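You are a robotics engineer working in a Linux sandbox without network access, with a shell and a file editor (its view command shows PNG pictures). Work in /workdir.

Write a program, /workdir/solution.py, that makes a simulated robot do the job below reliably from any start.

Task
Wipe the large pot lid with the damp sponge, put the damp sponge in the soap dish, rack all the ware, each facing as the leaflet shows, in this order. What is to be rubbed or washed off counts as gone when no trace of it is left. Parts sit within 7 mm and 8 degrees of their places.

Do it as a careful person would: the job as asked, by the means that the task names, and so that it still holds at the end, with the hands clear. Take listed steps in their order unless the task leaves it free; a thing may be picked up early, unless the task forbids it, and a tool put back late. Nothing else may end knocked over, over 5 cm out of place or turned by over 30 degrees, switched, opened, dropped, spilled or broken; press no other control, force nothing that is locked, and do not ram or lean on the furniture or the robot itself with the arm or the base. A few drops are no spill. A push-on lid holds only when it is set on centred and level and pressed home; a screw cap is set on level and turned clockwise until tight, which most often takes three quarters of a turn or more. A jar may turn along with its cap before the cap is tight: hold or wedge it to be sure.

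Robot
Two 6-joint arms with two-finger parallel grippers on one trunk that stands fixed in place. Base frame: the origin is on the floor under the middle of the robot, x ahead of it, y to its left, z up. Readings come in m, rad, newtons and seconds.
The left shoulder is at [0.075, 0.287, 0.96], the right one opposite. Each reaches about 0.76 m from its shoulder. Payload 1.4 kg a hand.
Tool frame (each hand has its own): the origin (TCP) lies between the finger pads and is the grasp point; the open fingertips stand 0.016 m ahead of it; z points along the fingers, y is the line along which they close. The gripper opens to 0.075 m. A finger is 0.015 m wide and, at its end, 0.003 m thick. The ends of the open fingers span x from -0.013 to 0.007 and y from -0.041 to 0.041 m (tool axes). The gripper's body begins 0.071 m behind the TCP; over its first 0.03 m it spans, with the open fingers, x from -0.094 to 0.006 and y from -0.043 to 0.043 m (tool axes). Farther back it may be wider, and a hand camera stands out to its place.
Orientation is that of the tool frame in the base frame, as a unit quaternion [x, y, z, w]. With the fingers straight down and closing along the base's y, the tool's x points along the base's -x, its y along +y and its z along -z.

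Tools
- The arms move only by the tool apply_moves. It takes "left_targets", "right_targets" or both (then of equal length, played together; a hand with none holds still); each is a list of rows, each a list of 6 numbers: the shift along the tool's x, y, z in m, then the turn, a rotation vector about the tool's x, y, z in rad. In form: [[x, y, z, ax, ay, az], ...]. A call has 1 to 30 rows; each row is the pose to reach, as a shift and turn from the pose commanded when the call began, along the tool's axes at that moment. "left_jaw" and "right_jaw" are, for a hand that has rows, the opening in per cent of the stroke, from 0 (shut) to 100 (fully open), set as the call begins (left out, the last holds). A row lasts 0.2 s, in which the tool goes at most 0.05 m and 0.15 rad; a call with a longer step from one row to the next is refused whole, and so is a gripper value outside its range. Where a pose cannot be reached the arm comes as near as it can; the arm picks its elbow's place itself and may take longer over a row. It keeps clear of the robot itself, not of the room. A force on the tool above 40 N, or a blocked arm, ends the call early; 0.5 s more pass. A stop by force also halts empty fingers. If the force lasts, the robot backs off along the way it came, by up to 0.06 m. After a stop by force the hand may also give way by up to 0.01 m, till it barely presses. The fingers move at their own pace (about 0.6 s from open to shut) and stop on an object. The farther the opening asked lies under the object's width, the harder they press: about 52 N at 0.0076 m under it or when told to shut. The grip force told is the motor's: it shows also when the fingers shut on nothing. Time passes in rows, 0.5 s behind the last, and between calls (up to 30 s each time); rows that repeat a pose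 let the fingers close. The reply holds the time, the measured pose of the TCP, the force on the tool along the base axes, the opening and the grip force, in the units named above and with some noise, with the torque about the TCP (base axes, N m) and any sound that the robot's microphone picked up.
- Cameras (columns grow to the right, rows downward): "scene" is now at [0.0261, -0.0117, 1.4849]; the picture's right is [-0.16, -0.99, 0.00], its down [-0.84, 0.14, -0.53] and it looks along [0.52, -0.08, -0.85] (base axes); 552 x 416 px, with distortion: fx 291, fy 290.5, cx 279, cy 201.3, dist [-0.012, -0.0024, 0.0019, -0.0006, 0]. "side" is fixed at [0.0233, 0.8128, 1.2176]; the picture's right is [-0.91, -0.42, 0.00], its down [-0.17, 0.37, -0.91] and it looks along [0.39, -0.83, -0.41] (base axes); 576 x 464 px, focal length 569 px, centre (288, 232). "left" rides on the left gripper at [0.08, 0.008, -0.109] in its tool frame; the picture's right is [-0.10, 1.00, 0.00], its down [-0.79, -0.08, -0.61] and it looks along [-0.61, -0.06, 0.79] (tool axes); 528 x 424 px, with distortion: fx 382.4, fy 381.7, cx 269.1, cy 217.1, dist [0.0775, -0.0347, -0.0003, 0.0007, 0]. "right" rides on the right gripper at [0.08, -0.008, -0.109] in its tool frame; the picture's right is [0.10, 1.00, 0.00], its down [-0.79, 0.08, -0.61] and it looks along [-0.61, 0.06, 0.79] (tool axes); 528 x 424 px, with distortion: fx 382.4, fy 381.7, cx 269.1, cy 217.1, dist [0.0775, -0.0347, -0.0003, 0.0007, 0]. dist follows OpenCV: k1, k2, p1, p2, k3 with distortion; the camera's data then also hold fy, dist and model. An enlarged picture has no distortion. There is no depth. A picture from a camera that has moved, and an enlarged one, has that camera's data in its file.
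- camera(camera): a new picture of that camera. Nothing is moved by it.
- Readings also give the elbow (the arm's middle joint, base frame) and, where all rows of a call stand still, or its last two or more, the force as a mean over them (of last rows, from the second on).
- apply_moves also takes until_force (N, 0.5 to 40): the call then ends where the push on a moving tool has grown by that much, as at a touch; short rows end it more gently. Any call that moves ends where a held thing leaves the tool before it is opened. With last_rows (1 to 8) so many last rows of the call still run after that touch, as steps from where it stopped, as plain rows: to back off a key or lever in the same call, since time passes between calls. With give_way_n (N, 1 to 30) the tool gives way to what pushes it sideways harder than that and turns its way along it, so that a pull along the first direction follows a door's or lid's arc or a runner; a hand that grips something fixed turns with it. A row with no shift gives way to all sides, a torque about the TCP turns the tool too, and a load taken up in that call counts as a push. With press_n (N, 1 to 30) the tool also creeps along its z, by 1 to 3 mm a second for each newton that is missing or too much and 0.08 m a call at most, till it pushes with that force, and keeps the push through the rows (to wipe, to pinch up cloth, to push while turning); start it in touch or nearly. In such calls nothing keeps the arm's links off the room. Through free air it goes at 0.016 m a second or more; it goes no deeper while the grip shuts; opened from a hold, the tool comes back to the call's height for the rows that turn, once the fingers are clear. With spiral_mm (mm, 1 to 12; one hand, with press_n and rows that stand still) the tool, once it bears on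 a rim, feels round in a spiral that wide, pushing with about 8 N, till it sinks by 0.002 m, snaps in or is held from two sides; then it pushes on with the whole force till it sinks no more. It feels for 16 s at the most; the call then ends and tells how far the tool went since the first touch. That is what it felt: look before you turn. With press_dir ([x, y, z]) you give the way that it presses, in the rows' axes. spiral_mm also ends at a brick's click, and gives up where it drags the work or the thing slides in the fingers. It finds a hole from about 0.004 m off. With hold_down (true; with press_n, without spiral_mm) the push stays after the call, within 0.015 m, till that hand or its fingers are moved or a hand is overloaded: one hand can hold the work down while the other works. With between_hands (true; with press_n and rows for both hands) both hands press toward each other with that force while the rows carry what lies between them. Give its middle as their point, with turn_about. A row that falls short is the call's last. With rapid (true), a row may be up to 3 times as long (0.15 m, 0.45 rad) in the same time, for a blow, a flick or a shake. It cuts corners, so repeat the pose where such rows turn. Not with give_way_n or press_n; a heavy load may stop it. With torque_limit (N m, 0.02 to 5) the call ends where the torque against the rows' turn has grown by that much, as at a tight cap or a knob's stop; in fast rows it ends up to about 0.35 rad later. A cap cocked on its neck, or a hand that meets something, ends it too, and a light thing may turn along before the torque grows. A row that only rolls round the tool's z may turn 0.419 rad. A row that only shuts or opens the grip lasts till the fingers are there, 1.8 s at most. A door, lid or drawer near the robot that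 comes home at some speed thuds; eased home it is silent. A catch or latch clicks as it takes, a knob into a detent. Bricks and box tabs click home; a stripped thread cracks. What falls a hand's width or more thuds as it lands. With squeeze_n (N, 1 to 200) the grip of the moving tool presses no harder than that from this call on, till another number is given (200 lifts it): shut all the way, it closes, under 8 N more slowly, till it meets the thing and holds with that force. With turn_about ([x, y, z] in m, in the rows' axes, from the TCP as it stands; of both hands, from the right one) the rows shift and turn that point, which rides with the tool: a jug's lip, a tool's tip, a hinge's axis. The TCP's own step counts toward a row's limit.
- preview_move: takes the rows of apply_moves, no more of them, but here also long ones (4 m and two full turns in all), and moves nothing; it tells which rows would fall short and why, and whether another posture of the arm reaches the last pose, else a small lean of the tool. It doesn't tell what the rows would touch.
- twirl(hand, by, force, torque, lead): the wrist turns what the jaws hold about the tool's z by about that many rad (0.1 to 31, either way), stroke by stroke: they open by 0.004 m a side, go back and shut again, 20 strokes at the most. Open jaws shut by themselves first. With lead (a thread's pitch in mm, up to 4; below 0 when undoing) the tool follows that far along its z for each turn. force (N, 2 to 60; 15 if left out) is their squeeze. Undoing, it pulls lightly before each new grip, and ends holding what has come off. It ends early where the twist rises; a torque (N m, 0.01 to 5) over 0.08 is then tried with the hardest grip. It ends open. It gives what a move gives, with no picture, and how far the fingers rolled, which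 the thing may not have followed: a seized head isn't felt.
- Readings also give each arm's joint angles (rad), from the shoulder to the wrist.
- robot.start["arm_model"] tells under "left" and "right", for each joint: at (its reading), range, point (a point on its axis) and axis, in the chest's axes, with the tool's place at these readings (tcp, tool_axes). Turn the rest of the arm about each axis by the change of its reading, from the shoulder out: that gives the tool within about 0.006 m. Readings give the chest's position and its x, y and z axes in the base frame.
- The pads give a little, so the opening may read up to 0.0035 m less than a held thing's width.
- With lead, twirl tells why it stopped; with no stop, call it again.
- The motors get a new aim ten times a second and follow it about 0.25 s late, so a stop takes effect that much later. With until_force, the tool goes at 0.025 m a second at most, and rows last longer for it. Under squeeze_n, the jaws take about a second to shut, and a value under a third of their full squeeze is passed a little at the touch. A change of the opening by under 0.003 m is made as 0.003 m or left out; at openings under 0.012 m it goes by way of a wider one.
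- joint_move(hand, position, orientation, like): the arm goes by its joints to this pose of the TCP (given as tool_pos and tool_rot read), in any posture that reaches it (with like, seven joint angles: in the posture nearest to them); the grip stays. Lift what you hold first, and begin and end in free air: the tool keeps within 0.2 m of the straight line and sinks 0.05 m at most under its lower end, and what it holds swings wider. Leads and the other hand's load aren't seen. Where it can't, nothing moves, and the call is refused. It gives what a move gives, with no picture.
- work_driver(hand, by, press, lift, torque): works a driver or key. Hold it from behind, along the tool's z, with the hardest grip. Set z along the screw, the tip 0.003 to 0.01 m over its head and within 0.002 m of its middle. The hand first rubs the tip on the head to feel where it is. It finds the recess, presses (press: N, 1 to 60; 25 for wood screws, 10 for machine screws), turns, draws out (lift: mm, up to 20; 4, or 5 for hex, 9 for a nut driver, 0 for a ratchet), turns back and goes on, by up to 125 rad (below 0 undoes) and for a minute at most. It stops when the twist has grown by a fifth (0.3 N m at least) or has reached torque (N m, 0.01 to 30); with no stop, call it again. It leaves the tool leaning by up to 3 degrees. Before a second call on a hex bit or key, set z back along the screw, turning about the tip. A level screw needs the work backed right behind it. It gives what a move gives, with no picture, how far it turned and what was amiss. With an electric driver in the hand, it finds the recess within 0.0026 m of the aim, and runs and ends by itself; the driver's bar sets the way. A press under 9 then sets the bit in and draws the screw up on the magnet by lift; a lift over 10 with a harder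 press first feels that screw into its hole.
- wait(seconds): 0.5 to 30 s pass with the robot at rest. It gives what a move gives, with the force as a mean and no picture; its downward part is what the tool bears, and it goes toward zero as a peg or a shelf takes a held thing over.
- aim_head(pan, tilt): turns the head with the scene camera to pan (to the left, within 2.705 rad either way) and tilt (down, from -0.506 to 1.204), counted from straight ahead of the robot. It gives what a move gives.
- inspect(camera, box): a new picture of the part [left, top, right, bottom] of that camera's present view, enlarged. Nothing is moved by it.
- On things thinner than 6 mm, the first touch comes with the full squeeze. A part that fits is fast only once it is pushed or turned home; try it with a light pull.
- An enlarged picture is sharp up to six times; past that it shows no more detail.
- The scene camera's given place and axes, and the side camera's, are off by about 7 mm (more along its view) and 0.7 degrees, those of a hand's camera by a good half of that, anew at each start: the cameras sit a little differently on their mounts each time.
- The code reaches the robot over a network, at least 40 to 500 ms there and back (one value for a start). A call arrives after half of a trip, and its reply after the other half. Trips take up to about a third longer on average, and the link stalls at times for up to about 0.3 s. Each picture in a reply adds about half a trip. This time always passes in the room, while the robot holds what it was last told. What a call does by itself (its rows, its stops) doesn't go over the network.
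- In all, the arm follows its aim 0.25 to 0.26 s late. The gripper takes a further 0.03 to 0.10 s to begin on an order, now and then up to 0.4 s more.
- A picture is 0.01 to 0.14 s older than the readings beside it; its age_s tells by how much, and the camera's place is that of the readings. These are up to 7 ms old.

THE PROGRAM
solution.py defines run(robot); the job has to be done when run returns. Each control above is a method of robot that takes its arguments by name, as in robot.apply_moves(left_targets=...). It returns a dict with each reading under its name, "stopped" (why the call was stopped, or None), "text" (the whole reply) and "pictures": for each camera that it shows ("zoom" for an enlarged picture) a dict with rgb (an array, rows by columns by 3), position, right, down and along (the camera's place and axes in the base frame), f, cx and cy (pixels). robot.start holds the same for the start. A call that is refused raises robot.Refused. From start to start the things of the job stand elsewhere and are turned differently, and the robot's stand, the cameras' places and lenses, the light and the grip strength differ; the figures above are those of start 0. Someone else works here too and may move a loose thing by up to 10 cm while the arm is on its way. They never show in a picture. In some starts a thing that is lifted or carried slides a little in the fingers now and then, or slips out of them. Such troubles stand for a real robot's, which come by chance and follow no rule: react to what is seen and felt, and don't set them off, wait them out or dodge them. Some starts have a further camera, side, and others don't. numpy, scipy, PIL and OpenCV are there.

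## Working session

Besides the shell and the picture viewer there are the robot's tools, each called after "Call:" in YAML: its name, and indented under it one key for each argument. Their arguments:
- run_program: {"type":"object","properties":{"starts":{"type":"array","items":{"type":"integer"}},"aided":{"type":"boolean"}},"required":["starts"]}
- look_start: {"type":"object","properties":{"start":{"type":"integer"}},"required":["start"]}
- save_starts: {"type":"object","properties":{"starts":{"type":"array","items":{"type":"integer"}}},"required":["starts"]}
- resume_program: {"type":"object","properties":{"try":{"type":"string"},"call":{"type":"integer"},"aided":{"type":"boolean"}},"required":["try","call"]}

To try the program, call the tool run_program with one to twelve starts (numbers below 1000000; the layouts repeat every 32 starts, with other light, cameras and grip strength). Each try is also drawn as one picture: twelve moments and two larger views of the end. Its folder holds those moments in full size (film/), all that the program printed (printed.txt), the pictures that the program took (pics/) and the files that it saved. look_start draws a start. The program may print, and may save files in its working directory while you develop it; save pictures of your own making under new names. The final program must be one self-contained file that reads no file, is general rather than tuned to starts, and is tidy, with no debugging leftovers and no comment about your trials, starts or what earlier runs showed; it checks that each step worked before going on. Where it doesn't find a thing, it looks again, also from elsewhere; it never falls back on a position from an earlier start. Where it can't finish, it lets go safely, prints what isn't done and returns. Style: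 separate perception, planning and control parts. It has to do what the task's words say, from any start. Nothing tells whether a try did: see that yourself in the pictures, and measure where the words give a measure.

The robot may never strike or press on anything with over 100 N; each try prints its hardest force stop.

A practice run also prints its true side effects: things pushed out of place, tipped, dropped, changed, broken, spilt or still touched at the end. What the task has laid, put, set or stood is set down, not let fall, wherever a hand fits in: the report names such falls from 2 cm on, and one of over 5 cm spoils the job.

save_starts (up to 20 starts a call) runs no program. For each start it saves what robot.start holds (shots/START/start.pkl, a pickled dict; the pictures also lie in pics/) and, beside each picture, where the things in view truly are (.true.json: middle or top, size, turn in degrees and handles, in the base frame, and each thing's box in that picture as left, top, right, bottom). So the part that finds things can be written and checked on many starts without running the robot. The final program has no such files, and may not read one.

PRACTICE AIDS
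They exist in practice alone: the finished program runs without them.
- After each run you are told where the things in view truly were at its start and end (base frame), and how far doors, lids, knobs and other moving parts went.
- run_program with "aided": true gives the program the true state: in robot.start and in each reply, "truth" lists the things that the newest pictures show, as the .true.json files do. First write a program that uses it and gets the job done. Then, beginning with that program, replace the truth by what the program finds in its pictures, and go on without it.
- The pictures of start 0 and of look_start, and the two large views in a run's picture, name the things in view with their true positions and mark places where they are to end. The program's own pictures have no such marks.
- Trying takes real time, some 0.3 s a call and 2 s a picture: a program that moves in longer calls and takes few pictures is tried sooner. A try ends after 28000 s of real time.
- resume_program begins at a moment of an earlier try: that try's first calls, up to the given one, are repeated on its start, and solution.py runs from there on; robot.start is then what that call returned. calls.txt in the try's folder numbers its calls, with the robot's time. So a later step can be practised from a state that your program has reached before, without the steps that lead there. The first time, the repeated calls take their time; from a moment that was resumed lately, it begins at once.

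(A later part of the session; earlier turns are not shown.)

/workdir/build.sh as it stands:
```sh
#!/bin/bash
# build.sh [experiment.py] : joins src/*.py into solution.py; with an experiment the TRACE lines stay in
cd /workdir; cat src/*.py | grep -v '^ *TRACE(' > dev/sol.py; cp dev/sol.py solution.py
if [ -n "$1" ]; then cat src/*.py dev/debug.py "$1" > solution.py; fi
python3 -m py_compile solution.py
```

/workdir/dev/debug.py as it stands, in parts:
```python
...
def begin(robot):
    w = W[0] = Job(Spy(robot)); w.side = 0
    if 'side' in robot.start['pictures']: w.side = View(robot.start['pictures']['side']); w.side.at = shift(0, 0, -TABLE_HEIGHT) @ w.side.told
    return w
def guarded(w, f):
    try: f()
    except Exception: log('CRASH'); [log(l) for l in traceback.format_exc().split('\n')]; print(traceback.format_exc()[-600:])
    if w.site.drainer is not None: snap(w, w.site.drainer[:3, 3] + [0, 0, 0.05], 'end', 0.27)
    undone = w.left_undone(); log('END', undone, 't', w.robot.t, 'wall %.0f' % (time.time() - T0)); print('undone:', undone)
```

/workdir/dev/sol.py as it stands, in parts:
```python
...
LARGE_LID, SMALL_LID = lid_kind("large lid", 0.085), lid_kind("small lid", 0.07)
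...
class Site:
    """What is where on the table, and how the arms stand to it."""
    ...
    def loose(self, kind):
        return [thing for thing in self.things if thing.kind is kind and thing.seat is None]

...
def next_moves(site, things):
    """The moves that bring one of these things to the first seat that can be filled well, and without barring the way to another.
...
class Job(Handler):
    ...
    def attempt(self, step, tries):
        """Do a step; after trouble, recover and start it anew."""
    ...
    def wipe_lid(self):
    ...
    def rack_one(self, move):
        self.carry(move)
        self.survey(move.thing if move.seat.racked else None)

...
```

```bash
cd /workdir && export OMP_NUM_THREADS=1 && cat > dev/overhang.py <<'EOF'
_spots = Site.free_spots
def _over(self, thing, step, but=(), more=(), inset=0.75):
    if sys._getframe(1).f_code.co_name != 'plan_wipe': return _spots(self, thing, step, but, more, inset)
    spots = _spots(self, thing, step, but, more, inset)
    return spots[spots[:, 0, 3] < self.front + 0.05]
Site.free_spots = _over
def run(robot):
    w = begin(robot)
    def part():
        w.attempt(w.get_ready, 3) and w.attempt(lambda: w.wiped or w.wipe_lid(), 8) and w.attempt(w.put_sponge_away, 4)
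        for _ in range(3):
            if moves := next_moves(w.site, w.site.loose(LARGE_LID)): w.attempt(lambda: w.rack_one(moves[0]), 1)
    guarded(w, part)
EOF
./build.sh dev/overhang.py; mkdir -p /tmp/bg && cp dev/sol.py dev/off.py dev/robust.py dev/robust_all.py dev/calibs.pkl /tmp/bg/ && cd /tmp/bg && (nohup sh -c 'nice python3 robust_all.py 0 1 19 20 21 22 23 24 25 26 28 29 30 31; nice python3 robust_all.py 1 9 18 6 21 12 16 23' > b0.txt 2>&1 &)
```

```text
(no output)
```

Call:
run_program:
  starts: [187,155,123]

```text
start 187: the program ran to its end; ended at 859 s after 490 calls; force stops 0; side effects: drainer sponge tipped; picture: runs/062_start187/film.png
truly, at the start (base frame, m): 
truly, at the end (base frame, m): 
Trouble: the sponge is not in the fingers.
undone: ['racking a small lid', 'racking a plate', 'racking a plate', 'racking a plate', 'racking a tumbler', 'racking a tumbler', 'racking a tumbler', 'racking a bowl', 'racking a bowl', 'racking a bowl', 'racking a cutlery cup']

start 155: the program ran to its end; ended at 632 s after 381 calls; force stops 0; side effects: none; picture: runs/062_start155/film.png
truly, at the start (base frame, m): 
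truly, at the end (base frame, m): 
undone: ['racking a small lid', 'racking a plate', 'racking a plate', 'racking a plate', 'racking a tumbler', 'racking a tumbler', 'racking a tumbler', 'racking a bowl', 'racking a bowl', 'racking a bowl', 'racking a cutlery cup']

start 123: the program ran to its end; ended at 675 s after 376 calls; force stops 0; side effects: none; picture: runs/062_start123/film.png
truly, at the start (base frame, m): 
truly, at the end (base frame, m): 
undone: ['racking a small lid', 'racking a plate', 'racking a plate', 'racking a plate', 'racking a tumbler', 'racking a tumbler', 'racking a tumbler', 'racking a bowl', 'racking a bowl', 'racking a bowl', 'racking a cutlery cup']
```

```bash
cd /workdir && ./build.sh; for r in runs/062_*; do echo $r; grep -E "WIPE|MOVE|TROUBLE|CRASH|clean\?|NOT|MISSING" $r/log.txt | cut -c1-150; done; cut -c1-200 /tmp/bg/b0.txt
```

```text
runs/062_start123
WIPE right 1.29 [308.3 310.8   0. ] -90 lean 30 t 126 c50 w123 p16
MOVE left sponge [317.6 245.4   0. ] to [329.6 530.8   0. ] merit 2.30 lean 10 t 126 c50 w124 p16
MOVE left large lid [402.7 395.8   0. ] to [308.3 310.8   0. ] merit 2.71 lean 25 t 167 c76 w242 p18
MOVE left sponge [329.6 524.6  -0. ] to [309.2 246.7   7.7] merit 2.18 lean 0 t 222 c117 w321 p21
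  clean? 55 [4.2 8.8 9.9] gloss 0.165 d018 t 418 c223 w1268 p24
  clean? 55 [-2.7 -1.9  0. ] gloss 0.031 d023 t 536 c287 w2097 p25
  clean? 55 [-2.6 -2.   0. ] gloss 0.029 d024 t 536 c288 w2100 p25
MOVE left sponge [304.4 245.5   6.5] to [326.9 110.1   3.5] merit 1.68 lean 0 t 555 c298 w2202 p26
MOVE left large lid [308.6 309.3   0. ] to [663.1 182.8 104. ] merit 2.96 lean 39 t 607 c335 w2340 p30
runs/062_start155
WIPE right 2.01 [301.  281.6   0. ] -90 lean 30 t 133 c56 w130 p14
MOVE left sponge [312.5 239.    0. ] to [292.3 491.6   0. ] merit 2.30 lean 10 t 133 c56 w130 p15
MOVE left large lid [399.5 388.2   0. ] to [301.  281.6   0. ] merit 2.74 lean 25 t 165 c75 w226 p16
MOVE left sponge [295.3 488.7  -0. ] to [300.7 218.3   7.7] merit 2.18 lean 0 t 215 c119 w299 p20
  clean? 55 [ 4.9  8.2 10.3] gloss 0.173 d017 t 388 c218 w1173 p23
  clean? 55 [-2.7  0.   0. ] gloss 0.042 d021 t 491 c277 w1951 p23
  clean? 55 [-2.8  0.   0. ] gloss 0.039 d022 t 491 c278 w1954 p23
MOVE left sponge [298.8 220.3  11.3] to [319.6 103.5   3.5] merit 1.68 lean 0 t 513 c292 w2062 p24
MOVE left large lid [301.5 281.4   0. ] to [657.3 172.1 104. ] merit 2.96 lean 39 t 563 c332 w2203 p28
runs/062_start187
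WIPE right 2.01 [308.7 289.6   0. ] -90 lean 30 t 143 c58 w143 p15
MOVE left sponge [319.9 246.5   0. ] to [300.  499.6   0. ] merit 2.30 lean 10 t 143 c58 w143 p16
MOVE left large lid [406.4 396.    0. ] to [308.7 289.6   0. ] merit 2.69 lean 25 t 183 c81 w259 p17
MOVE left sponge [302.3 495.9  -0. ] to [308.9 226.3   7.7] merit 2.18 lean 0 t 236 c123 w343 p21
  clean? 55 [4.2 8.3 9.8] gloss 0.232 d018 t 431 c220 w1283 p24
  clean? 55 [-2.7 -1.4  0. ] gloss 0.030 d023 t 542 c276 w2101 p25
  clean? 55 [-2.8 -1.8  0. ] gloss 0.023 d024 t 542 c277 w2104 p25
MOVE left sponge [308.4 226.5   8.6] to [327.4 111.1   3.5] merit 1.68 lean 0 t 565 c290 w2212 p26
MOVE left sponge [325.9 116.9   3.5] to [328.8 110.5   3.5] merit 0.37 lean 0 t 620 c331 w2359 p30
TROUBLE the sponge is not in the fingers t 655 c343 w2420 p31 put_sponge_away>carry>take>check_grip
MOVE left sponge [321.6 116.8   3.5] to [328.7 110.7   3.5] merit 0.37 lean 0 t 670 c366 w2447 p35
MOVE left sponge [327.5 105.6   3.5] to [328.6 113.9   3.5] merit 0.37 lean 0 t 728 c405 w2575 p40
MOVE left large lid [310.2 288.6   0. ] to [664.8 180.3 104. ] merit 2.96 lean 39 t 780 c442 w2687 p43
19 0 ok 12 (1.9, 'plate') 0 28s
20 0 ok 13 (2.0, 'bowl') 0 26s
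21 0 ok 13 (1.7, 'cutlery cup') 2 14s
22 0 ok 13 (2.0, 'bowl') 0 38s
23 0 ok 14 (1.7, 'plate') 0 40s
24 0 ok 13 (2.0, 'bowl') 0 35s
25 0 ok 12 (1.9, 'plate') 0 13s
26 0 ok 13 (1.8, 'plate') 0 33s
28 0 ok 12 (1.7, 'plate') 0 7s
29 0 ok 13 (1.9, 'plate') 0 23s
30 0 ok 15 (1.8, 'plate') 0 8s
31 0 ok 12 (1.7, 'small lid') 0 5s
18 1 ok 18 (0.1, 'small lid') 5 69s
6 1 ok 13 (1.5, 'cutlery cup') 1 13s
21 1 ok 13 (0.8, 'cutlery cup') 3 28s
12 1 ok 13 (1.9, 'plate') 1 23s
16 1 ok 13 (2.0, 'bowl') 1 30s
23 1 ok 14 (1.7, 'plate') 0 35s
18 2 ok 18 (-0.0, 'small lid') 4 81s
6 2 ok 13 (1.3, 'cutlery cup') 1 24s
21 2 ok 14 (1.7, 'plate') 1 9s
12 2 ok 13 (1.7, 'plate') 1 24s
16 2 ok 13 (2.0, 'bowl') 1 29s
23 2 ok 13 (0.9, 'plate') 0 34s
18 3 ok 18 (0.2, 'small lid') 4 89s
6 3 ok 12 (1.8, 'cutlery cup') 1 23s
21 3 ok 13 (1.5, 'plate') 1 38s
12 3 ok 13 (1.7, 'cutlery cup') 1 27s
16 3 ok 13 (1.7, 'cutlery cup') 1 35s
23 3 ok 14 (1.7, 'plate') 0 38s
18 4 ok 18 (0.1, 'small lid') 4 78s
6 4 ok 12 (1.8, 'cutlery cup') 1 11s
21 4 ok 14 (1.9, 'bowl') 1 8s
12 4 ok 13 (1.5, 'cutlery cup') 1 26s
16 4 ok 13 (2.0, 'bowl') 1 28s
23 4 ok 15 (1.9, 'plate') 0 7s
18 5 ok 18 (-0.0, 'small lid') 5 87s
6 5 ok 13 (1.4, 'cutlery cup') 1 24s
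21 5 ok 14 (1.5, 'cutlery cup') 1 13s
12 5 ok 13 (1.7, 'cutlery cup') 1 28s
16 5 ok 13 (1.7, 'cutlery cup') 1 35s
23 5 ok 15 (1.8, 'plate') 0 8s
18 6 BAD LEFT ['bowl', 'bowl'] W2.0@39,24/-105/30 spon>:l2.3 Llid>:l3.0 spon>:l2.2 rest spon>:l1.7 Llid>:l3.0 tumb>:r2.9 tumb>:l2.9 SHOVE94 SHOVE49 plat:r1.8 tumb:l2.7 cutl:r2.7 bowl>:r2.9 Llid:r1.5 b
6 6 ok 12 (1.5, 'cutlery cup') 1 14s
21 6 ok 14 (0.8, 'plate') 1 21s
12 6 ok 13 (1.9, 'cutlery cup') 1 23s
16 6 ok 13 (2.0, 'bowl') 1 24s
23 6 ok 14 (1.7, 'plate') 0 30s
18 7 BAD LEFT ['plate', 'bowl'] W2.6@37,31/-105/30 Llid>:l3.0 rest spon>:l1.7 tumb>:r2.9 tumb>:r2.9 SHOVE94 SHOVE49 tumb:r2.7 bowl>:r2.9 bowl:l2.3 cutl:r2.8 bowl>:r2.9 bowl:l1.3 tumb:l2.5 tumb:l2.5 Ll
6 7 ok 13 (1.5, 'cutlery cup') 1 27s
21 7 ok 14 (1.9, 'cutlery cup') 1 9s
12 7 ok 13 (1.8, 'cutlery cup') 1 22s
16 7 ok 13 (1.9, 'small lid') 1 31s
23 7 ok 15 (1.9, 'cutlery cup') 1 9s
18 8 BAD LEFT ['plate', 'bowl'] W2.2@37,32/-105/30 Llid>:l3.0 rest spon>:l1.7 tumb>:r2.9 tumb>:r2.9 SHOVE94 SHOVE49 tumb:r2.7 cutl:r2.7 Llid:r1.5 Slid>:l2.2 Slid:r0.0 plat:r2.2 plat:r2.1 bowl>:r2.9 bo
6 8 ok 13 (1.4, 'cutlery cup') 1 24s
21 8 ok 14 (1.5, 'cutlery cup') 1 50s
12 8 ok 13 (1.7, 'cutlery cup') 1 24s
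16 8 ok 13 (1.9, 'small lid') 1 29s
23 8 ok 15 (1.8, 'plate') 1 8s
```

```bash
cd /workdir && sed -n '/t 565 c290/,/t 780 c442/p' runs/062_start187/log.txt | cut -c1-190; cat src/85_steps.py
```

```text
  out sponge open 63.9 F [0.1 2.6 0.2] miss [ 0.3  1.4  0.2  5.9 -7.8 -4.6] [] t 565 c290 w2211 p25
MOVE left sponge [308.4 226.5   8.6] to [327.4 111.1   3.5] merit 1.68 lean 0 t 565 c290 w2212 p26
   fit ying sponge 0.83 [ -0.8 -12.2  -4.4   1.5   0.3  10. ] d026
   fit ying sponge 0.89 [ 0.6 -1.5  0.6  4.3 -1.2 -5.6] d027
  shut sponge open 38.7 F [-0.5 -0.1  1.4] miss [ 1.6  0.3 -0.1 -2.3 -6.2 -0.5] [] t 595 c302 w2254 p27
  lifted sponge open 36.0 F [-0.2 -0.2 -0.1] miss [-1.9  2.   0.2  8.4  5.  -5.6] [] t 598 c304 w2271 p27
  hover sponge open 36.0 F [-1.1  0.6  0.5] miss [ 0.1 -0.4 -0.1 -2.3 -7.4  2.7] [] t 601 c305 w2283 p27
  in sponge open 36.0 F [-0.2  0.1  1.5] miss [-0.2  0.3  0.6  0.1  2.4 -0.2] ['0.7'] t 610 c313 w2328 p27
  out sponge open 63.9 F [ 0.1  0.2 -1.2] miss [-1.6  1.1 -1.   3.   5.3 -0.2] [] t 613 c315 w2339 p27
survey seated 14  d028 drainer [-0. -0.] -0.1 t 620 c331 w2359 p30
   at sponge [325.9 116.9   3.5] -84
MOVE left sponge [325.9 116.9   3.5] to [328.8 110.5   3.5] merit 0.37 lean 0 t 620 c331 w2359 p30
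   fit ying sponge 0.79 [ 0.2 -4.5 -2.1 -1.2  0.1  2.1] d029
   fit ying sponge 0.83 [-1.2  3.2  6.3 -1.8 -0.5 -3.8] d030
  shut sponge open 23.1 F [-0.2  0.7  2.7] miss [ 0.2 -1.4 -1.1 -1.6 -2.3 -6.5] [] t 652 c341 w2402 p31
  call 342 apply_moves t 654.3 stopped in row 7 (left hand): the held thing left the tool; the commanded p []
  lifted sponge open 0.0 F [-0.2 -0.5  0.3] miss [-1.4  1.8  1.9  4.5  4.3 -3.5] [] t 655 c343 w2420 p31
TROUBLE the sponge is not in the fingers t 655 c343 w2420 p31 put_sponge_away>carry>take>check_grip
survey seated 14  d032 drainer [-0. -0.] -0.1 t 670 c366 w2446 p34
MOVE left sponge [321.6 116.8   3.5] to [328.7 110.7   3.5] merit 0.37 lean 0 t 670 c366 w2447 p35
   fit ying sponge 0.44 [-7.3  0.2  2.2 -0.3 -1.5  0.9] d033
   fit ying sponge 0.37 [ 3.9 -0.6  2.8 -2.6  1.7  8.1] d034
  shut sponge open 24.6 F [-1.3  0.1  0.6] miss [-0.6 -0.9 -2.2 -1.4 -1.9 -7.9] [] t 704 c377 w2481 p36
  lifted sponge open 25.8 F [ 0.2  0.2 -1.4] miss [-2.3  2.  -0.5  6.5  5.8 -5.8] [] t 708 c379 w2500 p36
  hover sponge open 25.8 F [-0.9  2.  -0.4] miss [ 2.  -2.2 -1.4 -6.  -3.7 -1.1] [] t 710 c380 w2511 p36
  in sponge open 25.8 F [0.8 0.2 2.4] miss [ 0.2 -0.4  2.4 -3.3 -3.7 -3. ] ['2.4'] t 718 c387 w2548 p36
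  out sponge open 63.6 F [-0.4 -0.2 -2. ] miss [ 1.2 -0.5 -0.1 -6.  -3.7 -2.1] [] t 721 c389 w2555 p36
survey seated 14  d035 drainer [-0. -0.] -0.1 t 728 c405 w2575 p40
   at sponge [327.5 105.6   3.5] -84
MOVE left sponge [327.5 105.6   3.5] to [328.6 113.9   3.5] merit 0.37 lean 0 t 728 c405 w2575 p40
  shut sponge open 26.1 F [-0.9  0.6  0.5] miss [ 1.6 -1.9 -1.7 -6.7 -7.4 -1.6] [] t 759 c416 w2602 p40
  lifted sponge open 23.7 F [ 0.4 -0.4 -0.4] miss [-1.3  1.4 -1.9  1.   0.5 -1.5] [] t 762 c418 w2619 p40
  hover sponge open 23.7 F [0.1 0.4 1.2] miss [ 2.2 -1.5  0.2 -4.5 -5.2 -2.3] [] t 764 c419 w2628 p40
  in sponge open 23.7 F [-0.4 -0.4  0.1] miss [ 0.1 -0.   0.8  0.1 -0.2 -1.3] ['0.8'] t 770 c424 w2658 p40
  out sponge open 63.6 F [ 0.  -0.6 -0.3] miss [-1.1  2.4 -0.2  3.6  3.5  0.7] [] t 774 c426 w2667 p40
survey seated 14  d036 drainer [-0. -0.] -0.1 t 780 c442 w2687 p43
# ======================================================================================
# Control: taking things and putting them down
# ======================================================================================

LOOSE_GRIP, WRIST_PLAY = 5.0, 0.06


class Handler(Workplace):
    """Takes things and sets them down, and checks each of these steps."""

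    def look_closely(self, hand, thing, reach):
        """Update a lying thing's pose from the hand's camera, unless too little of it shows."""
        view = self.arms[hand].look()
        carried_ = {arm.held: Thing(arm.held.kind, arm.at @ arm.in_hand) for arm in self.arms.values() if arm.held}
        for other in (carried_.get(other, other) for other in self.site.things if other is not thing):
            if view.project(other.at[:3, 3])[1] < view.project(thing.at[:3, 3])[1]:
                view.hide(other.parts)
        if view.shows(thing.parts) > 0.1:
            at = sight_lying(view, thing, reach)
            if at is None:
                self.refuted.append(thing.at)
                raise Trouble(f"the {thing.kind.name} is not where it was")
            thing.at = at

    def check_grip(self, hand):
        arm = self.arms[hand]
        least, most = HANDLING[arm.held.kind].widths
        if not least < arm.opening < most:
            name, arm.held = arm.held.kind.name, None
            raise Trouble(f"the {name} is not in the fingers")
        if arm.held.kind is PLATE:
            arm.in_hand = plate_in_fingers(arm.in_hand, arm.opening)

    def still_holds(self, hand):
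        arm = self.arms[hand]
        if arm.held and arm.opening <= HANDLING[arm.held.kind].widths[0]:
            arm.held = None
        return arm.held is not None

    def shut_on(self, move):
        """Shut the fingers gently, then firmly; tells whether they have a good bite of the thing."""
        arm, handling = self.arms[move.hand], HANDLING[move.thing.kind]
        arm.settle()
        arm.grip(0.0, min(handling.squeeze, 15.0))
        TRACE("shut", arm, move.thing)
        if not max(handling.bite, handling.widths[0]) < arm.opening < handling.widths[1]:
            arm.grip(handling.jaw)
            return False
        arm.held, arm.in_hand = move.thing, inverse(move.hold if move.thing.kind is PLATE else move.grasp)
        if move.thing.kind is not PLATE and handling.squeeze > 15.0:
            arm.grip(0.0, handling.squeeze)
        return True

    def grasp(self, move, depth=0.0):
        """Close in on a thing, looking at it twice on the way, and shut the fingers on it; failing that, a little deeper."""
        hand, thing, arm = move.hand, move.thing, self.arms[move.hand]
        self.go(hand, ways_to_take(thing.at @ move.grasp)[0], HANDLING[thing.kind].jaw)
        self.look_closely(hand, thing, 0.02)
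        for deeper in (0.0, 0.002, 0.004):
            arm.follow(ways_to_take(thing.at @ move.grasp)[2 if deeper else 1:3], 0.1)
            arm.settle(0.0015)
            self.look_closely(hand, thing, 0.014 if deeper else 0.009)
            entry, grasp = ways_to_take(thing.at @ move.grasp)[3:5]
            arm.follow([entry])
            arm.settle(0.002)
            if arm.feel(nudged(grasp, gap(grasp, entry) * (depth + deeper) / ENTRY_BACK)) > 0.013:
                break
            if self.shut_on(move):
                return
        raise Trouble(f"the fingers do not get round the {thing.kind.name}")

    def take(self, move):
        """Grasp and lift a thing.  A plate that does not line up with the fingers is put back and taken less deep."""
        arm, thing = self.arms[move.hand], move.thing
        for depth in (0.0, -0.0015, -0.003):
            if arm.held:
                self.put(move.hand, Seat(PLATE, thing.at, any_way_round=False))
            self.site.mishaps.append(thing.at @ move.grasp)
            self.grasp(move, depth)
            self.site.mishaps.pop()
            arm.follow([ways_to_take(thing.at @ move.grasp)[-1]], 0.05)
            arm.grip(0.0, HANDLING[thing.kind].squeeze)
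            TRACE("lifted", arm, thing)
            self.check_grip(move.hand)
            if thing.kind is not PLATE or thing.astray or arm.opening < 0.003:
                return

    def look_at_held(self, hand):
        """Update a held thing's pose in the hand; gives the picture of the hand's camera."""
        arm = self.arms[hand]
        self.check_grip(hand)
        view = arm.look()
        if arm.held.kind is not SPONGE:
            views = [view, self.around((arm.at @ arm.in_hand)[:3, 3])]
            seen = sight_held([view.seen_from(arm.at) for view in views], arm.held.kind, arm.in_hand, arm.opening)
            arm.in_hand = arm.in_hand if seen is None else seen
        return view

    def swivel(self, hand, angle):
        """Stand the held lid on its edge and, holding it loosely, turn the hand about its knob, till it is seen to have turned so far."""
        arm, lid = self.arms[hand], self.arms[hand].held
        wanted = inverse(swivelled(inverse(arm.in_hand), angle))
        for _ in range(3):
            merit, way = way_to_swivel(self.site, self.planner(hand), lid, inverse(arm.in_hand), angle + WRIST_PLAY * np.sign(angle))
            if merit == -np.inf:
                raise Trouble(f"there is no room to swivel the {lid.kind.name}")
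            self.go(hand, way[0])
            arm.settle()
            self.check_grip(hand)
            if arm.feel(way[1]) > 0.012:
                raise Trouble(f"the {lid.kind.name} does not come down on the table")
            arm.grip(0.0, LOOSE_GRIP)
            TRACE("in", arm, lid, 0.0)
            arm.follow([way[2], way[3], way[3]], 0.04)
            arm.grip(0.0, BY_KNOB.squeeze)
            TRACE("in", arm, lid, 0.0)
            arm.in_hand = inverse(swivelled(inverse(arm.in_hand), 0.9 * angle))
            arm.follow([way[4], way[4]])
            self.look_at_held(hand)
            angle = gap(wanted, arm.in_hand)[4]
            TRACE("swivelled", arm, lid, angle)
            if abs(angle) < 0.08:
                return

    def way_to(self, hand, seat):
        (merit,), (way,) = ways_to_seat(self.planner(hand), seat, inverse(self.arms[hand].in_hand)[None])
        if merit == -np.inf:
            raise Trouble(f"there is no way to the place of the {seat.kind.name}")
        return way

    def take_aim(self, hand, seat, way):
        """The way to a seat, corrected by a look at the held thing and at what is to bear it."""
        arm, was_in_hand, moved = self.arms[hand], self.arms[hand].in_hand, np.eye(4)
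        view = self.look_at_held(hand)
        if seat.host:
            was = seat.host.at
            self.look_closely(hand, seat.host, 0.02)
            moved = seat.host.at @ inverse(was)
            seat.at = moved @ seat.at
        if seat.racked:
            for thing in self.site.things:
                view.hide(Thing(thing.kind, arm.at @ arm.in_hand).parts if thing is arm.held else thing.parts, margin=6)
            self.sight(hand, view, False)
        return moved @ way @ was_in_hand @ inverse(arm.in_hand)

    def lower(self, hand, seat, way):
        """Go down a way by feel; tells whether the held thing got to its end.  For the last step a plate is held loosely."""
        arm = self.arms[hand]
        arm.follow(way[:2])
        arm.settle()
        for T in way[2:-2]:
            left = arm.feel(T, 10.0)
            TRACE("in", arm, arm.held, left)
            self.check_grip(hand)
            if left > 0.012:
                return False
        if seat.kind is PLATE:
            arm.grip(0.0, LOOSE_GRIP)
        left = arm.feel(way[-2], 10.0)
        TRACE("in", arm, arm.held, left)
        if seat.kind is not PLATE:
            self.check_grip(hand)
        return left < 0.012 and gap(arm.at, way[-2])[2] < 0.007 if seat.racked else left < (0.03 if seat.kind is PLATE else 0.012)

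    def put(self, hand, seat):
        """Set the held thing on a seat.  A cup that was astray counts as such until a survey has seen it the right way up."""
        arm, thing = self.arms[hand], self.arms[hand].held
        for _ in range(4):
            way = self.way_to(hand, seat)
            self.go(hand, way[0])
            TRACE("hover", arm, thing)
            way = self.take_aim(hand, seat, way)
            planner = self.planner(hand)
            if planner.ease(way).min() < -0.1 or planner.room(way, hand_points(arm.opening)).min() < -0.002:
                continue
            if self.lower(hand, seat, way):
                thing.at, thing.seat = (seat.rest, seat) if seat.racked else (way[-2] @ arm.in_hand, None)
                if thing.kind is PLATE and not seat.racked:
                    thing.at = seat.at
                thing.astray = not seat.racked and (toppled(thing.at) or thing.astray and thing.kind in CUPS)
                return self.let_go(hand, way[-1])
            self.site.mishaps.append(way[-2])
            arm.grip(0.0, HANDLING[thing.kind].squeeze)
            arm.follow([shift(0.0, 0.0, way[0][2, 3] - arm.at[2, 3]) @ arm.at], 0.04)
            if seat.racked and barely_held(thing.kind, inverse(arm.in_hand)):
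                break
        raise Trouble(f"the {thing.kind.name} does not go into its place")

    def let_go(self, hand, *way_out):
        arm, thing = self.arms[hand], self.arms[hand].held
        arm.grip(max(HANDLING[thing.kind].release, arm.opening + 0.007))
        arm.held = None
        arm.follow(way_out, 0.05)
        TRACE("out", arm, thing)

    def carry(self, move=None):
        if move is None:
            raise Trouble("a thing cannot be brought to its place")
        TRACE("move", move)
        self.park(*(hand for hand in HANDS if hand != move.hand))
        seat, was = move.seat, copy(move.thing)
        self.take(move)
        if angle := swivel_in(was.kind, move.hold):
            self.swivel(move.hand, angle)
        if seat.host and seat.host.kind is DISH and lies_in(was, seat.host):
            as_the_hand_sees = pose(None, gap(move.thing.at, was.at)[:3])
            seat.host.at, seat = as_the_hand_sees @ seat.host.at, replace(seat, at=as_the_hand_sees @ seat.at, host=None)
        self.put(move.hand, seat)

    def set_down(self, hand):
        """Get rid of a held thing: on the nearest spot with room and reach to spare, or else on whatever lies under it."""
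        arm, thing = self.arms[hand], self.arms[hand].held
        thing.at = arm.at @ arm.in_hand
        planner = self.planner(hand)
        seats = [Seat(thing.kind, spot @ spin(Z, turn))
                 for spot in self.site.free_spots(thing, 0.03) for turn in ([0.0] if thing.kind.round else degrees(0, 150, 30))]
        try:
            if angle := swivel_in(thing.kind, inverse(arm.in_hand)):
                self.swivel(hand, -angle)
            hold = inverse(arm.in_hand)[None]
            self.put(hand, next(seat for least in (2.5, 0.5) for seat in seats if ways_to_seat(planner, seat, hold)[0][0] > least))
        except (Trouble, StopIteration):
            if self.still_holds(hand):
                lowest = min(part[:, 2].min() for part in Thing(thing.kind, arm.at @ arm.in_hand).parts)
                arm.follow([shift(0.0, 0.0, -lowest) @ arm.at], 0.025, until_force=8.0)
                self.let_go(hand, arm.at @ shift(0.0, 0.0, -0.05))

    def free_hands(self):
        """After trouble: empty both hands and get them clear of the things."""
        for hand in sorted(HANDS, key=lambda hand: not (self.arms[hand].held and self.arms[hand].held.kind is SPONGE)):
            arm = self.arms[hand]
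            if not self.still_holds(hand):
                arm.grip(max(arm.jaw, arm.opening + 0.012))
            if arm.at[2, 3] < 0.2:
                back = arm.at if arm.held else arm.at @ shift(0.0, 0.0, -0.03)
                arm.follow([back, shift(0.0, 0.0, 0.04) @ back], 0.05)
            if arm.held:
                self.set_down(hand)
            self.park(hand)
```

```bash
cd /workdir && grep -n "SPONGE\|DISH" src/10_models.py src/30_things.py src/20_camera.py; grep -n "def is_centred" -B12 -A8 src/*.py | cut -d- -f3- ; grep -n "def seat_in_dish" -A6 src/*.py; ls runs/062_start187 | grep -E "^d0(2[5-9]|3|4).*jpg" | tr '\n' ' '
```

```text
src/10_models.py:55:SPONGE_SIZE, DISH_SIZE, DISH_FLOOR = (0.085, 0.0555, 0.028), (0.119, 0.085, 0.016), 0.0035
src/10_models.py:101:    solids = [block((-x / 2, x / 2), (-y / 2, y / 2), (0.0, DISH_FLOOR if hollow else z))]
src/10_models.py:117:SPONGE = box_kind("sponge", SPONGE_SIZE, 0.009, "green")
src/10_models.py:118:DISH = box_kind("soap dish", DISH_SIZE, 0.001, "pink or green", hollow=True)
src/10_models.py:121:KINDS = (SPONGE, DISH) + WARE
src/10_models.py:196:    return Seat(SPONGE, dish.at @ shift(0.0, 0.0, DISH_FLOOR), dish.kind.height, host=dish)
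src/10_models.py:201:    return bool((np.abs(outline_[:, :2]) < np.array(DISH_SIZE[:2]) / 2).all())
src/10_models.py:217:    return Seat(SPONGE, pose(None, lid.at[:3, 3]) @ sponge_on_dome(facing, np.radians(10)), KNOB_TOP, host=lid)
src/30_things.py:273:    return not (a.seat or b.seat or SPONGE in (a.kind, b.kind)) and norm(a.at[:2, 3] - b.at[:2, 3]) < 0.7 * reach
    return [Seat(kind, drainer @ at, ridge, rest=drainer @ rest) for kind, at, ridge, rest in places]


def seat_in_dish(dish):
    return Seat(SPONGE, dish.at @ shift(0.0, 0.0, DISH_FLOOR), dish.kind.height, host=dish)


def lies_in(sponge, dish):
    outline_ = carried(inverse(dish.at) @ sponge.at, sponge.kind.lines[0])
    return bool((np.abs(outline_[:, :2]) < np.array(DISH_SIZE[:2]) / 2).all())


src/10_models.py:204:def is_centred(sponge, dish):
    relative = inverse(dish.at) @ sponge.at
    return norm(relative[:2, 3]) < 0.0055 and abs(relative[1, 0]) < 0.1 and not sponge.astray


def sponge_on_dome(angles, slope):
    """Poses of the sponge, in the large lid's frame, that lie on the dome with one end toward the knob."""
    return (shift(0.0, 0.0, DOME_TOP - DOME_RADIUS) @ spin(Z, angles) @ spin(Y, slope)
            @ shift(0.064 - DOME_RADIUS * slope, 0.0, DOME_RADIUS) @ spin(Z, np.pi))
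src/10_models.py:195:def seat_in_dish(dish):
src/10_models.py-196-    return Seat(SPONGE, dish.at @ shift(0.0, 0.0, DISH_FLOOR), dish.kind.height, host=dish)
src/10_models.py-197-
src/10_models.py-198-
src/10_models.py-199-def lies_in(sponge, dish):
src/10_models.py-200-    outline_ = carried(inverse(dish.at) @ sponge.at, sponge.kind.lines[0])
src/10_models.py-201-    return bool((np.abs(outline_[:, :2]) < np.array(DISH_SIZE[:2]) / 2).all())
d025_yinglargelid.jpg d026_yingsponge.jpg d027_yingsponge.jpg d028_survey.jpg d029_yingsponge.jpg d030_yingsponge.jpg d031_trouble.jpg d032_survey.jpg d033_yingsponge.jpg d034_yingsponge.jpg d035_survey.jpg d036_survey.jpg d037_yinglargelid.jpg d038_yinglargelid.jpg d039_heldlargelid.jpg d040_atedlargelid.jpg d041_survey.jpg d042_end.jpg 
```

```bash
cd /workdir && python3 - <<'EOF'
import cv2,numpy as np
r='runs/062_start187/'
def crop(n):
    im=cv2.imread(r+n);b=im.astype(int);m=(b[...,2]-b[...,1]>25)&(b[...,0]>b[...,1]);y,x=np.median(np.argwhere(m),0)
    return cv2.resize(cv2.getRectSubPix(im,(330,265),(x,y)),(528,424))
ims=[cv2.resize(cv2.imread(r+n),(528,424)) if 'survey' not in n else crop(n) for n in 'd027_yingsponge.jpg d028_survey.jpg d029_yingsponge.jpg d030_yingsponge.jpg d032_survey.jpg d033_yingsponge.jpg d034_yingsponge.jpg d035_survey.jpg d036_survey.jpg'.split()]
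cv2.imwrite('pics/m.png',np.vstack([np.hstack(ims[i:i+3]) for i in range(0,9,3)]))
EOF
grep -h -A1 "shut sponge" runs/0[3-6]*/log.txt | grep -E "shut|lifted" | awk '{print $1,int($4/2)*2}' | sort | uniq -c | tr '\n' ';'; echo; grep -H -E "MOVE .* sponge \[[^]]* 3\.5\] to" runs/0[3-6]*/log.txt | cut -c6-150 | tail -40; grep -l "MOVE .* sponge .* 3.5\] merit" runs/0[3-6]*/log.txt | wc -l
```

```text
      1 lifted 20;      5 lifted 22;      7 lifted 24;      4 lifted 26;     16 lifted 28;     39 lifted 30;     68 lifted 32;     95 lifted 34;     47 lifted 36;     14 lifted 38;      1 shut 20;      1 shut 22;      3 shut 24;      3 shut 26;      8 shut 28;      8 shut 30;     21 shut 32;     63 shut 34;     99 shut 36;     84 shut 38;      8 shut 40;
042_start79/log.txt:MOVE right sponge [395.4  37.2   3.5] to [395.2  43.2   3.5] merit 0.15 lean 10 t 512 c320 w1895 p41
042_start80/log.txt:MOVE right sponge [442.4 -58.6   3.5] to [439.8 -66.5   3.5] merit 0.15 lean 10 t 642 c340 w2360 p40
052_start140/log.txt:MOVE left sponge [411.9   0.4   3.5] to [409.8  -5.4   3.5] merit 0.29 lean 0 t 539 c352 w1986 p33
052_start144/log.txt:MOVE right sponge [434.4 -68.2   3.5] to [431.6 -74.9   3.5] merit 0.15 lean 10 t 548 c329 w2091 p28
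052_start147/log.txt:MOVE right sponge [305.4 -11.1   3.5] to [303.5 -19.9   3.5] merit 0.37 lean 0 t 450 c289 w1768 p25
052_start151/log.txt:MOVE left sponge [400.1  -3.6   3.5] to [405.8  -2.4   3.5] merit -0.12 lean 20 t 532 c295 w1987 p27
052_start178/log.txt:MOVE left sponge [362.6  35.4   3.5] to [362.5  27.5   3.5] merit 0.37 lean 0 t 565 c334 w2151 p29
053_start150/log.txt:MOVE right sponge [326.3  20.7   3.5] to [324.7  14.7   3.5] merit 0.15 lean 10 t 536 c332 w2052 p28
053_start152/log.txt:MOVE left sponge [365.1  78.4   3.5] to [373.   77.6   3.5] merit 0.03 lean 0 t 591 c333 w2238 p28
053_start154/log.txt:MOVE right sponge [374.2  -9.7   3.5] to [374.1 -16.4   3.5] merit 0.37 lean 0 t 500 c298 w2137 p25
053_start156/log.txt:MOVE right sponge [310.3 -72.1   3.5] to [310.1 -78.    3.5] merit 0.37 lean 0 t 459 c270 w1760 p31
053_start210/log.txt:MOVE left sponge [348.1  54.1   3.5] to [348.5  46.7   3.5] merit 0.37 lean 0 t 524 c286 w1871 p25
054_start181/log.txt:MOVE left sponge [430.2  25.3   3.5] to [430.9  18.4   3.5] merit 0.15 lean 10 t 164 c81 w192 p16
054_start181/log.txt:MOVE left sponge [441.1  37.9   3.5] to [437.6  26.    3.5] merit 0.15 lean 10 t 210 c116 w253 p21
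054_start181/log.txt:MOVE left sponge [434.8  30.8   3.5] to [432.7  16.2   3.5] merit 0.15 lean 10 t 254 c145 w328 p25
062_start187/log.txt:MOVE left sponge [325.9 116.9   3.5] to [328.8 110.5   3.5] merit 0.37 lean 0 t 620 c331 w2359 p30
062_start187/log.txt:MOVE left sponge [321.6 116.8   3.5] to [328.7 110.7   3.5] merit 0.37 lean 0 t 670 c366 w2447 p35
062_start187/log.txt:MOVE left sponge [327.5 105.6   3.5] to [328.6 113.9   3.5] merit 0.37 lean 0 t 728 c405 w2575 p40
56
```

View /workdir/pics/m.png

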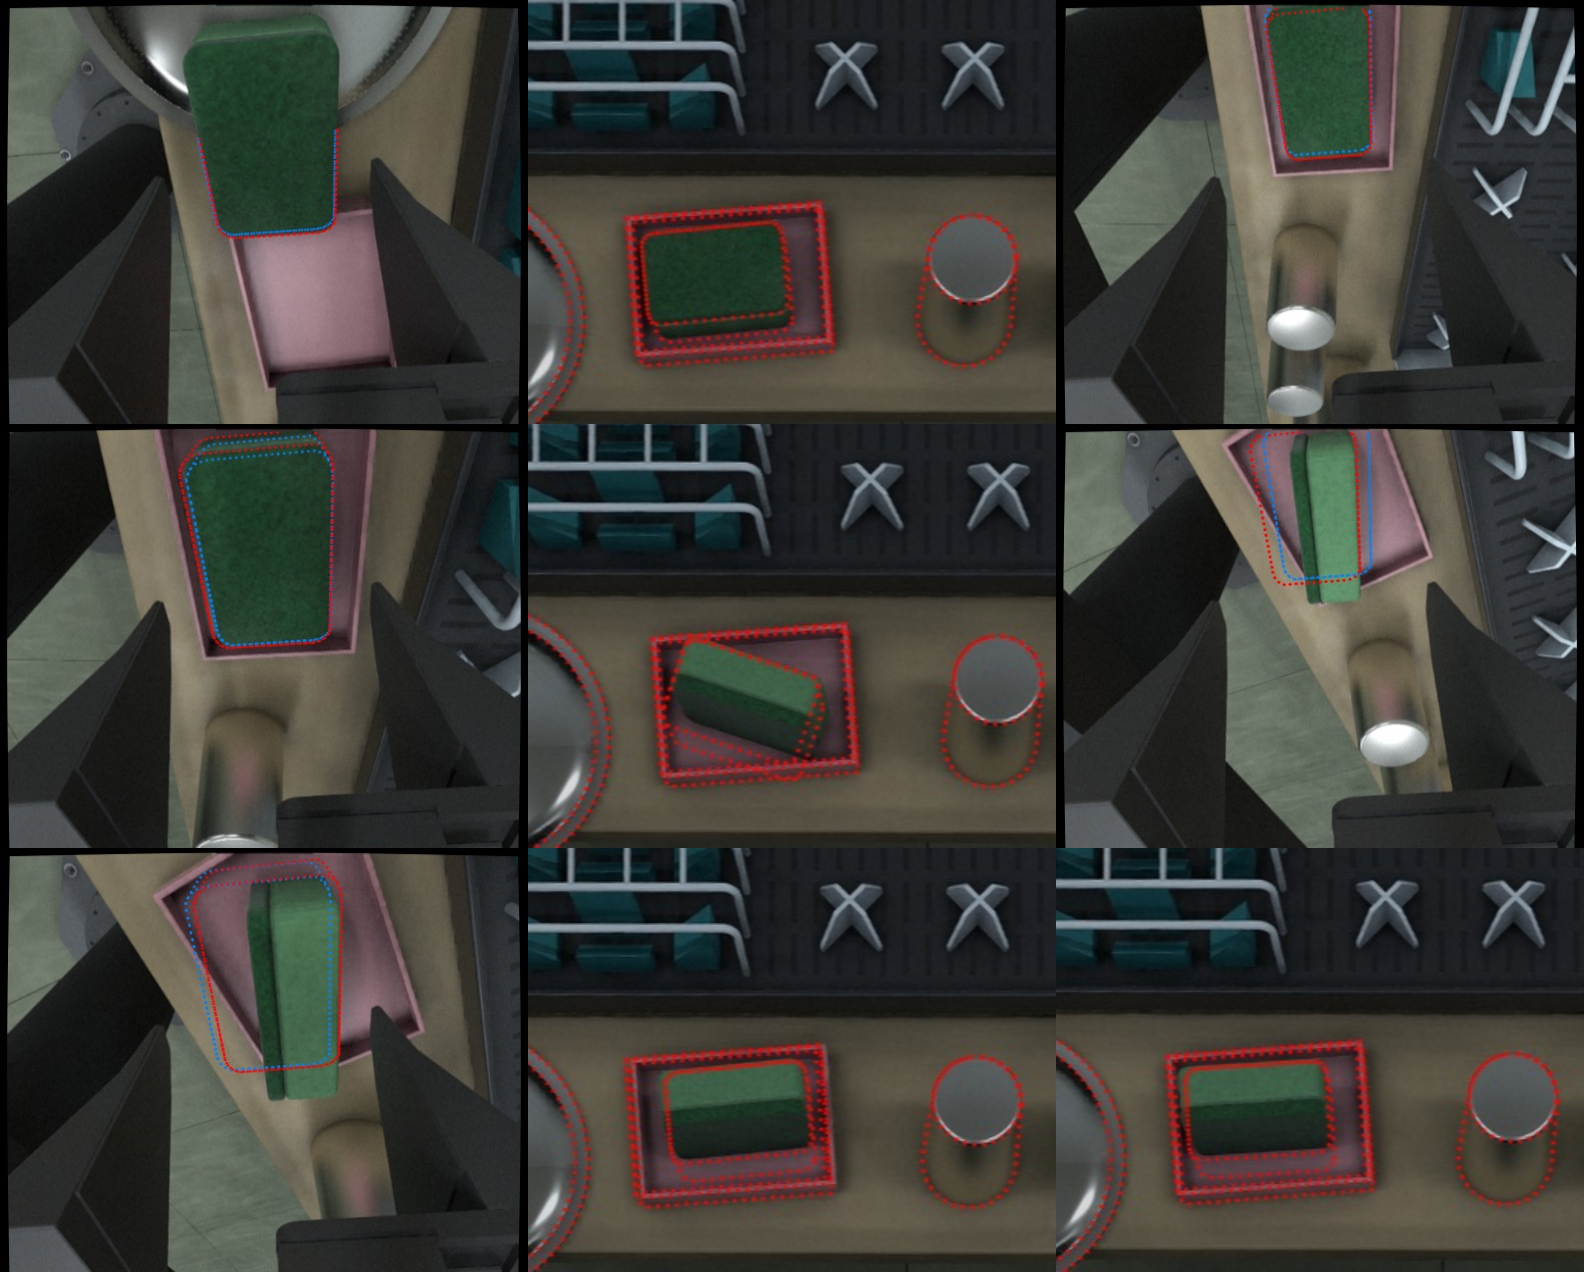

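```bash
cd /workdir && cat src/70_control.py; grep -n "^PADS\|^PINCH\|FINGER_TIP =" src/*.py; grep -n "def gap" -A8 src/00_geometry.py;  grep -n "def nudged" -A6 src/00_geometry.py
```

```text
# ======================================================================================
# Control: one arm
# ======================================================================================

class Arm:
    """One arm's readings and moves.  Poses are true poses of the tool in the world."""

    FRICTION = np.array([0.0005, 0.004, 0.0, 0.01, 0.007, 0.008])  # how far each joint trails its command

    def __init__(self, robot, hand, base):
        self.robot, self.hand = robot, hand
        self.note(robot.start)
        mount = inverse(forward(hand, self.q)) @ View(robot.start["pictures"][hand]).told
        self.calibration = Calibration(hand, base, mount)
        self.aim, self.command, self.lead, self.trim = self.q, self.q, np.zeros(6), np.zeros(6)
        self.jaw, self.adrift = STROKE, False
        self.held, self.in_hand = None, None  # a thing, and its pose in the tool frame

    def note(self, reply):
        self.q = np.array(reply[f"{self.hand}_joint angles"])[JOINTS]
        self.opening, self.force = reply[f"{self.hand}_opening"], np.array(reply[f"{self.hand}_wrist_force"])
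        self.stopped, self.fell_short = reply.get("stopped"), "out of reach" in reply.get("text", "")

    @property
    def at(self):
        return self.calibration.tool(self.q)

    @property
    def miss(self):
        return norm(gap(forward(self.hand, self.aim), forward(self.hand, self.q))[:3])

    def play(self, qs, jaw=None, **options):
        """Run through joint readings, a row for each, with the joints' friction made up for."""
        self.jaw = self.jaw if jaw is None else float(np.clip(jaw, 0.0, STROKE))
        commands = [self.command]
        for q in qs:
            self.lead = np.clip(self.lead + 3 * (q - self.aim), -self.FRICTION, self.FRICTION)
            self.aim = q
            commands.append(q + self.lead + self.trim)
        for first in range(0, len(qs), 30):
            tools = forward(self.hand, commands[first:first + 31])
            relative = inverse(tools[0]) @ tools[1:]
            rows = np.c_[relative[:, :3, 3], rotvec(relative[:, :3, :3])].tolist()
            self.note(self.robot.apply_moves(**{f"{self.hand}_targets": rows, f"{self.hand}_jaw": 100 * self.jaw / STROKE}, **options))
            self.command, self.adrift = commands[first + len(rows)], self.adrift or self.fell_short
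            if self.stopped:
                way = np.vstack([np.linspace(a, b, 30) for a, b in zip(commands[first:first + 30], commands[first + 1:])])
                self.command = way[norm(forward(self.hand, way)[:, :3, 3] - forward(self.hand, self.q)[:3, 3]).argmin()]
                self.aim, self.adrift = self.command - self.lead - self.trim, True
                return False
        return True

    def anchor(self):
        """After a stop the commanded pose is known only roughly; in free air, set it afresh."""
        if self.adrift:
            T = forward(self.hand, self.q)
            try:
                self.note(self.robot.joint_move(hand=self.hand, position=T[:3, 3].tolist(), like=np.insert(self.q, 2, 0.0).tolist(),
                                                orientation=Rotation.from_matrix(T[:3, :3]).as_quat().tolist()))
            except self.robot.Refused:
                return
            self.aim = self.command = backward(self.hand, T)[0]
            self.lead, self.trim, self.adrift = np.zeros(6), np.zeros(6), False

    def settle(self, tolerance=0.001, tries=4):
        """Correct the command until the tool is at its aim."""
        for _ in range(tries):
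            miss = gap(forward(self.hand, self.aim), forward(self.hand, self.q))
            if norm(miss[:3]) < tolerance and norm(miss[3:]) < 10 * tolerance:
                return
            short = np.clip(self.aim - self.q, -0.05, 0.05)
            self.trim = self.trim + 0.7 * short
            self.lead = np.clip(self.lead + [0.0, 0.5, 0.0, 1.0, 1.0, 1.0] * short, -self.FRICTION, self.FRICTION)
            self.play([self.aim])

    def follow(self, poses, speed=0.06, jaw=None, **options):
        """Move on straight lines through poses, at about this speed (m/s); tells whether it got there."""
        last, qs = self.calibration.tool(self.aim), []
        for T in poses:
            step = gap(T, last)
            count = int(np.ceil(max(norm(step[:3]), 0.2 * norm(step[3:]), 1e-4) / (0.2 * speed)))
            qs += list(self.calibration.joints(between(last, T, count))[0])
            last = T
        return self.play(subdivided(self.hand, [self.aim] + qs, 0.035, 0.11), jaw, **options)

    def feel(self, T, force=8.0):
        """Move to a pose unless something is in the way; gives the distance that is left."""
        left = norm(gap(T, self.at)[:3])
        for _ in range(3):
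            before, arrived = left, self.follow([T], 0.025, until_force=force)
            left = norm(gap(T, self.at)[:3])
            if arrived or left < 0.005 or left > before - 0.004:
                break
        return left

    def drag(self, T):
        """Slide something along the table until the tool is at a pose; the aim runs ahead as far as the soft arm trails it."""
        lead, least, most = np.zeros(6), [-0.06, -0.06, -0.01, -0.3, -0.3, -0.3], [0.06, 0.06, 0.04, 0.3, 0.3, 0.3]
        for goal in [*between(self.at, T, 1 + int(norm(gap(T, self.at)[:3]) / 0.006)), *[T] * 12]:
            there, stuck = norm(gap(T, self.at)[:2]) < 0.003, norm(self.force) > 27.0
            if there or stuck or not self.follow([nudged(goal, lead)], 0.025, until_force=15.0):
                return
            TRACE("dragged", self, goal)
            lead = np.clip(lead + 0.4 * gap(goal, self.at), least, most)

    def travel(self, way, jaw=None):
        """Go along a planned way, slowly at both ends."""
        qs = subdivided(self.hand, np.vstack([self.aim, way[1:]]), 0.033, 0.11)
        ends = np.vstack([self.aim, qs])
        rows = np.vstack([(ends[0] + ends[1]) / 2, qs[:-1], (ends[-2] + ends[-1]) / 2, qs[-1], qs[-1]])
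        if not self.play(rows, jaw) or self.miss > 0.035:
            raise Trouble(f"the {self.hand} arm did not get to its goal, {str(self.stopped or 'it fell short').split(';')[0]}")

    def grip(self, opening, squeeze=None):
        self.play([self.aim], opening, **({} if squeeze is None else {"squeeze_n": squeeze}))

    def look(self):
        """A picture from the hand's camera, with the hand masked out."""
        view = View(self.robot.camera(camera=self.hand)["pictures"][self.hand])
        view.hide(hand_parts(self.opening), self.calibration.mount(), 4 if self.calibration.mount_fit else 12)
        view.at = self.at @ self.calibration.mount()
        return view


src/10_models.py:220:STROKE, FINGER_TIP = 0.075, 0.016
src/10_models.py:221:PADS, PINCH = shift(0.0, 0.0, 0.006), shift(0.0, 0.0, 0.012)  # where the fingers bear on a bulky thing, and on a plate
69:def gap(A, B):
70-    """The step that nudges B onto A."""
71-    turn = rotvec(A[..., :3, :3] @ np.swapaxes(B[..., :3, :3], -1, -2))
72-    return np.concatenate([A[..., :3, 3] - B[..., :3, 3], turn], -1)
73-
74-
75-def between(A, B, count):
76-    """Poses on the straight way from A (left out) to B."""
77-    return nudged(A, np.multiply.outer(np.arange(1, count + 1) / count, gap(B, A)))
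63:def nudged(T, step):
64-    """T shifted by step[:3] and turned about its own origin by step[3:], in the outer axes."""
65-    step = np.asarray(step, float)
66-    return pose(matrix(step[..., 3:]) @ T[..., :3, :3], T[..., :3, 3] + step[..., :3])
67-
68-
69-def gap(A, B):
```

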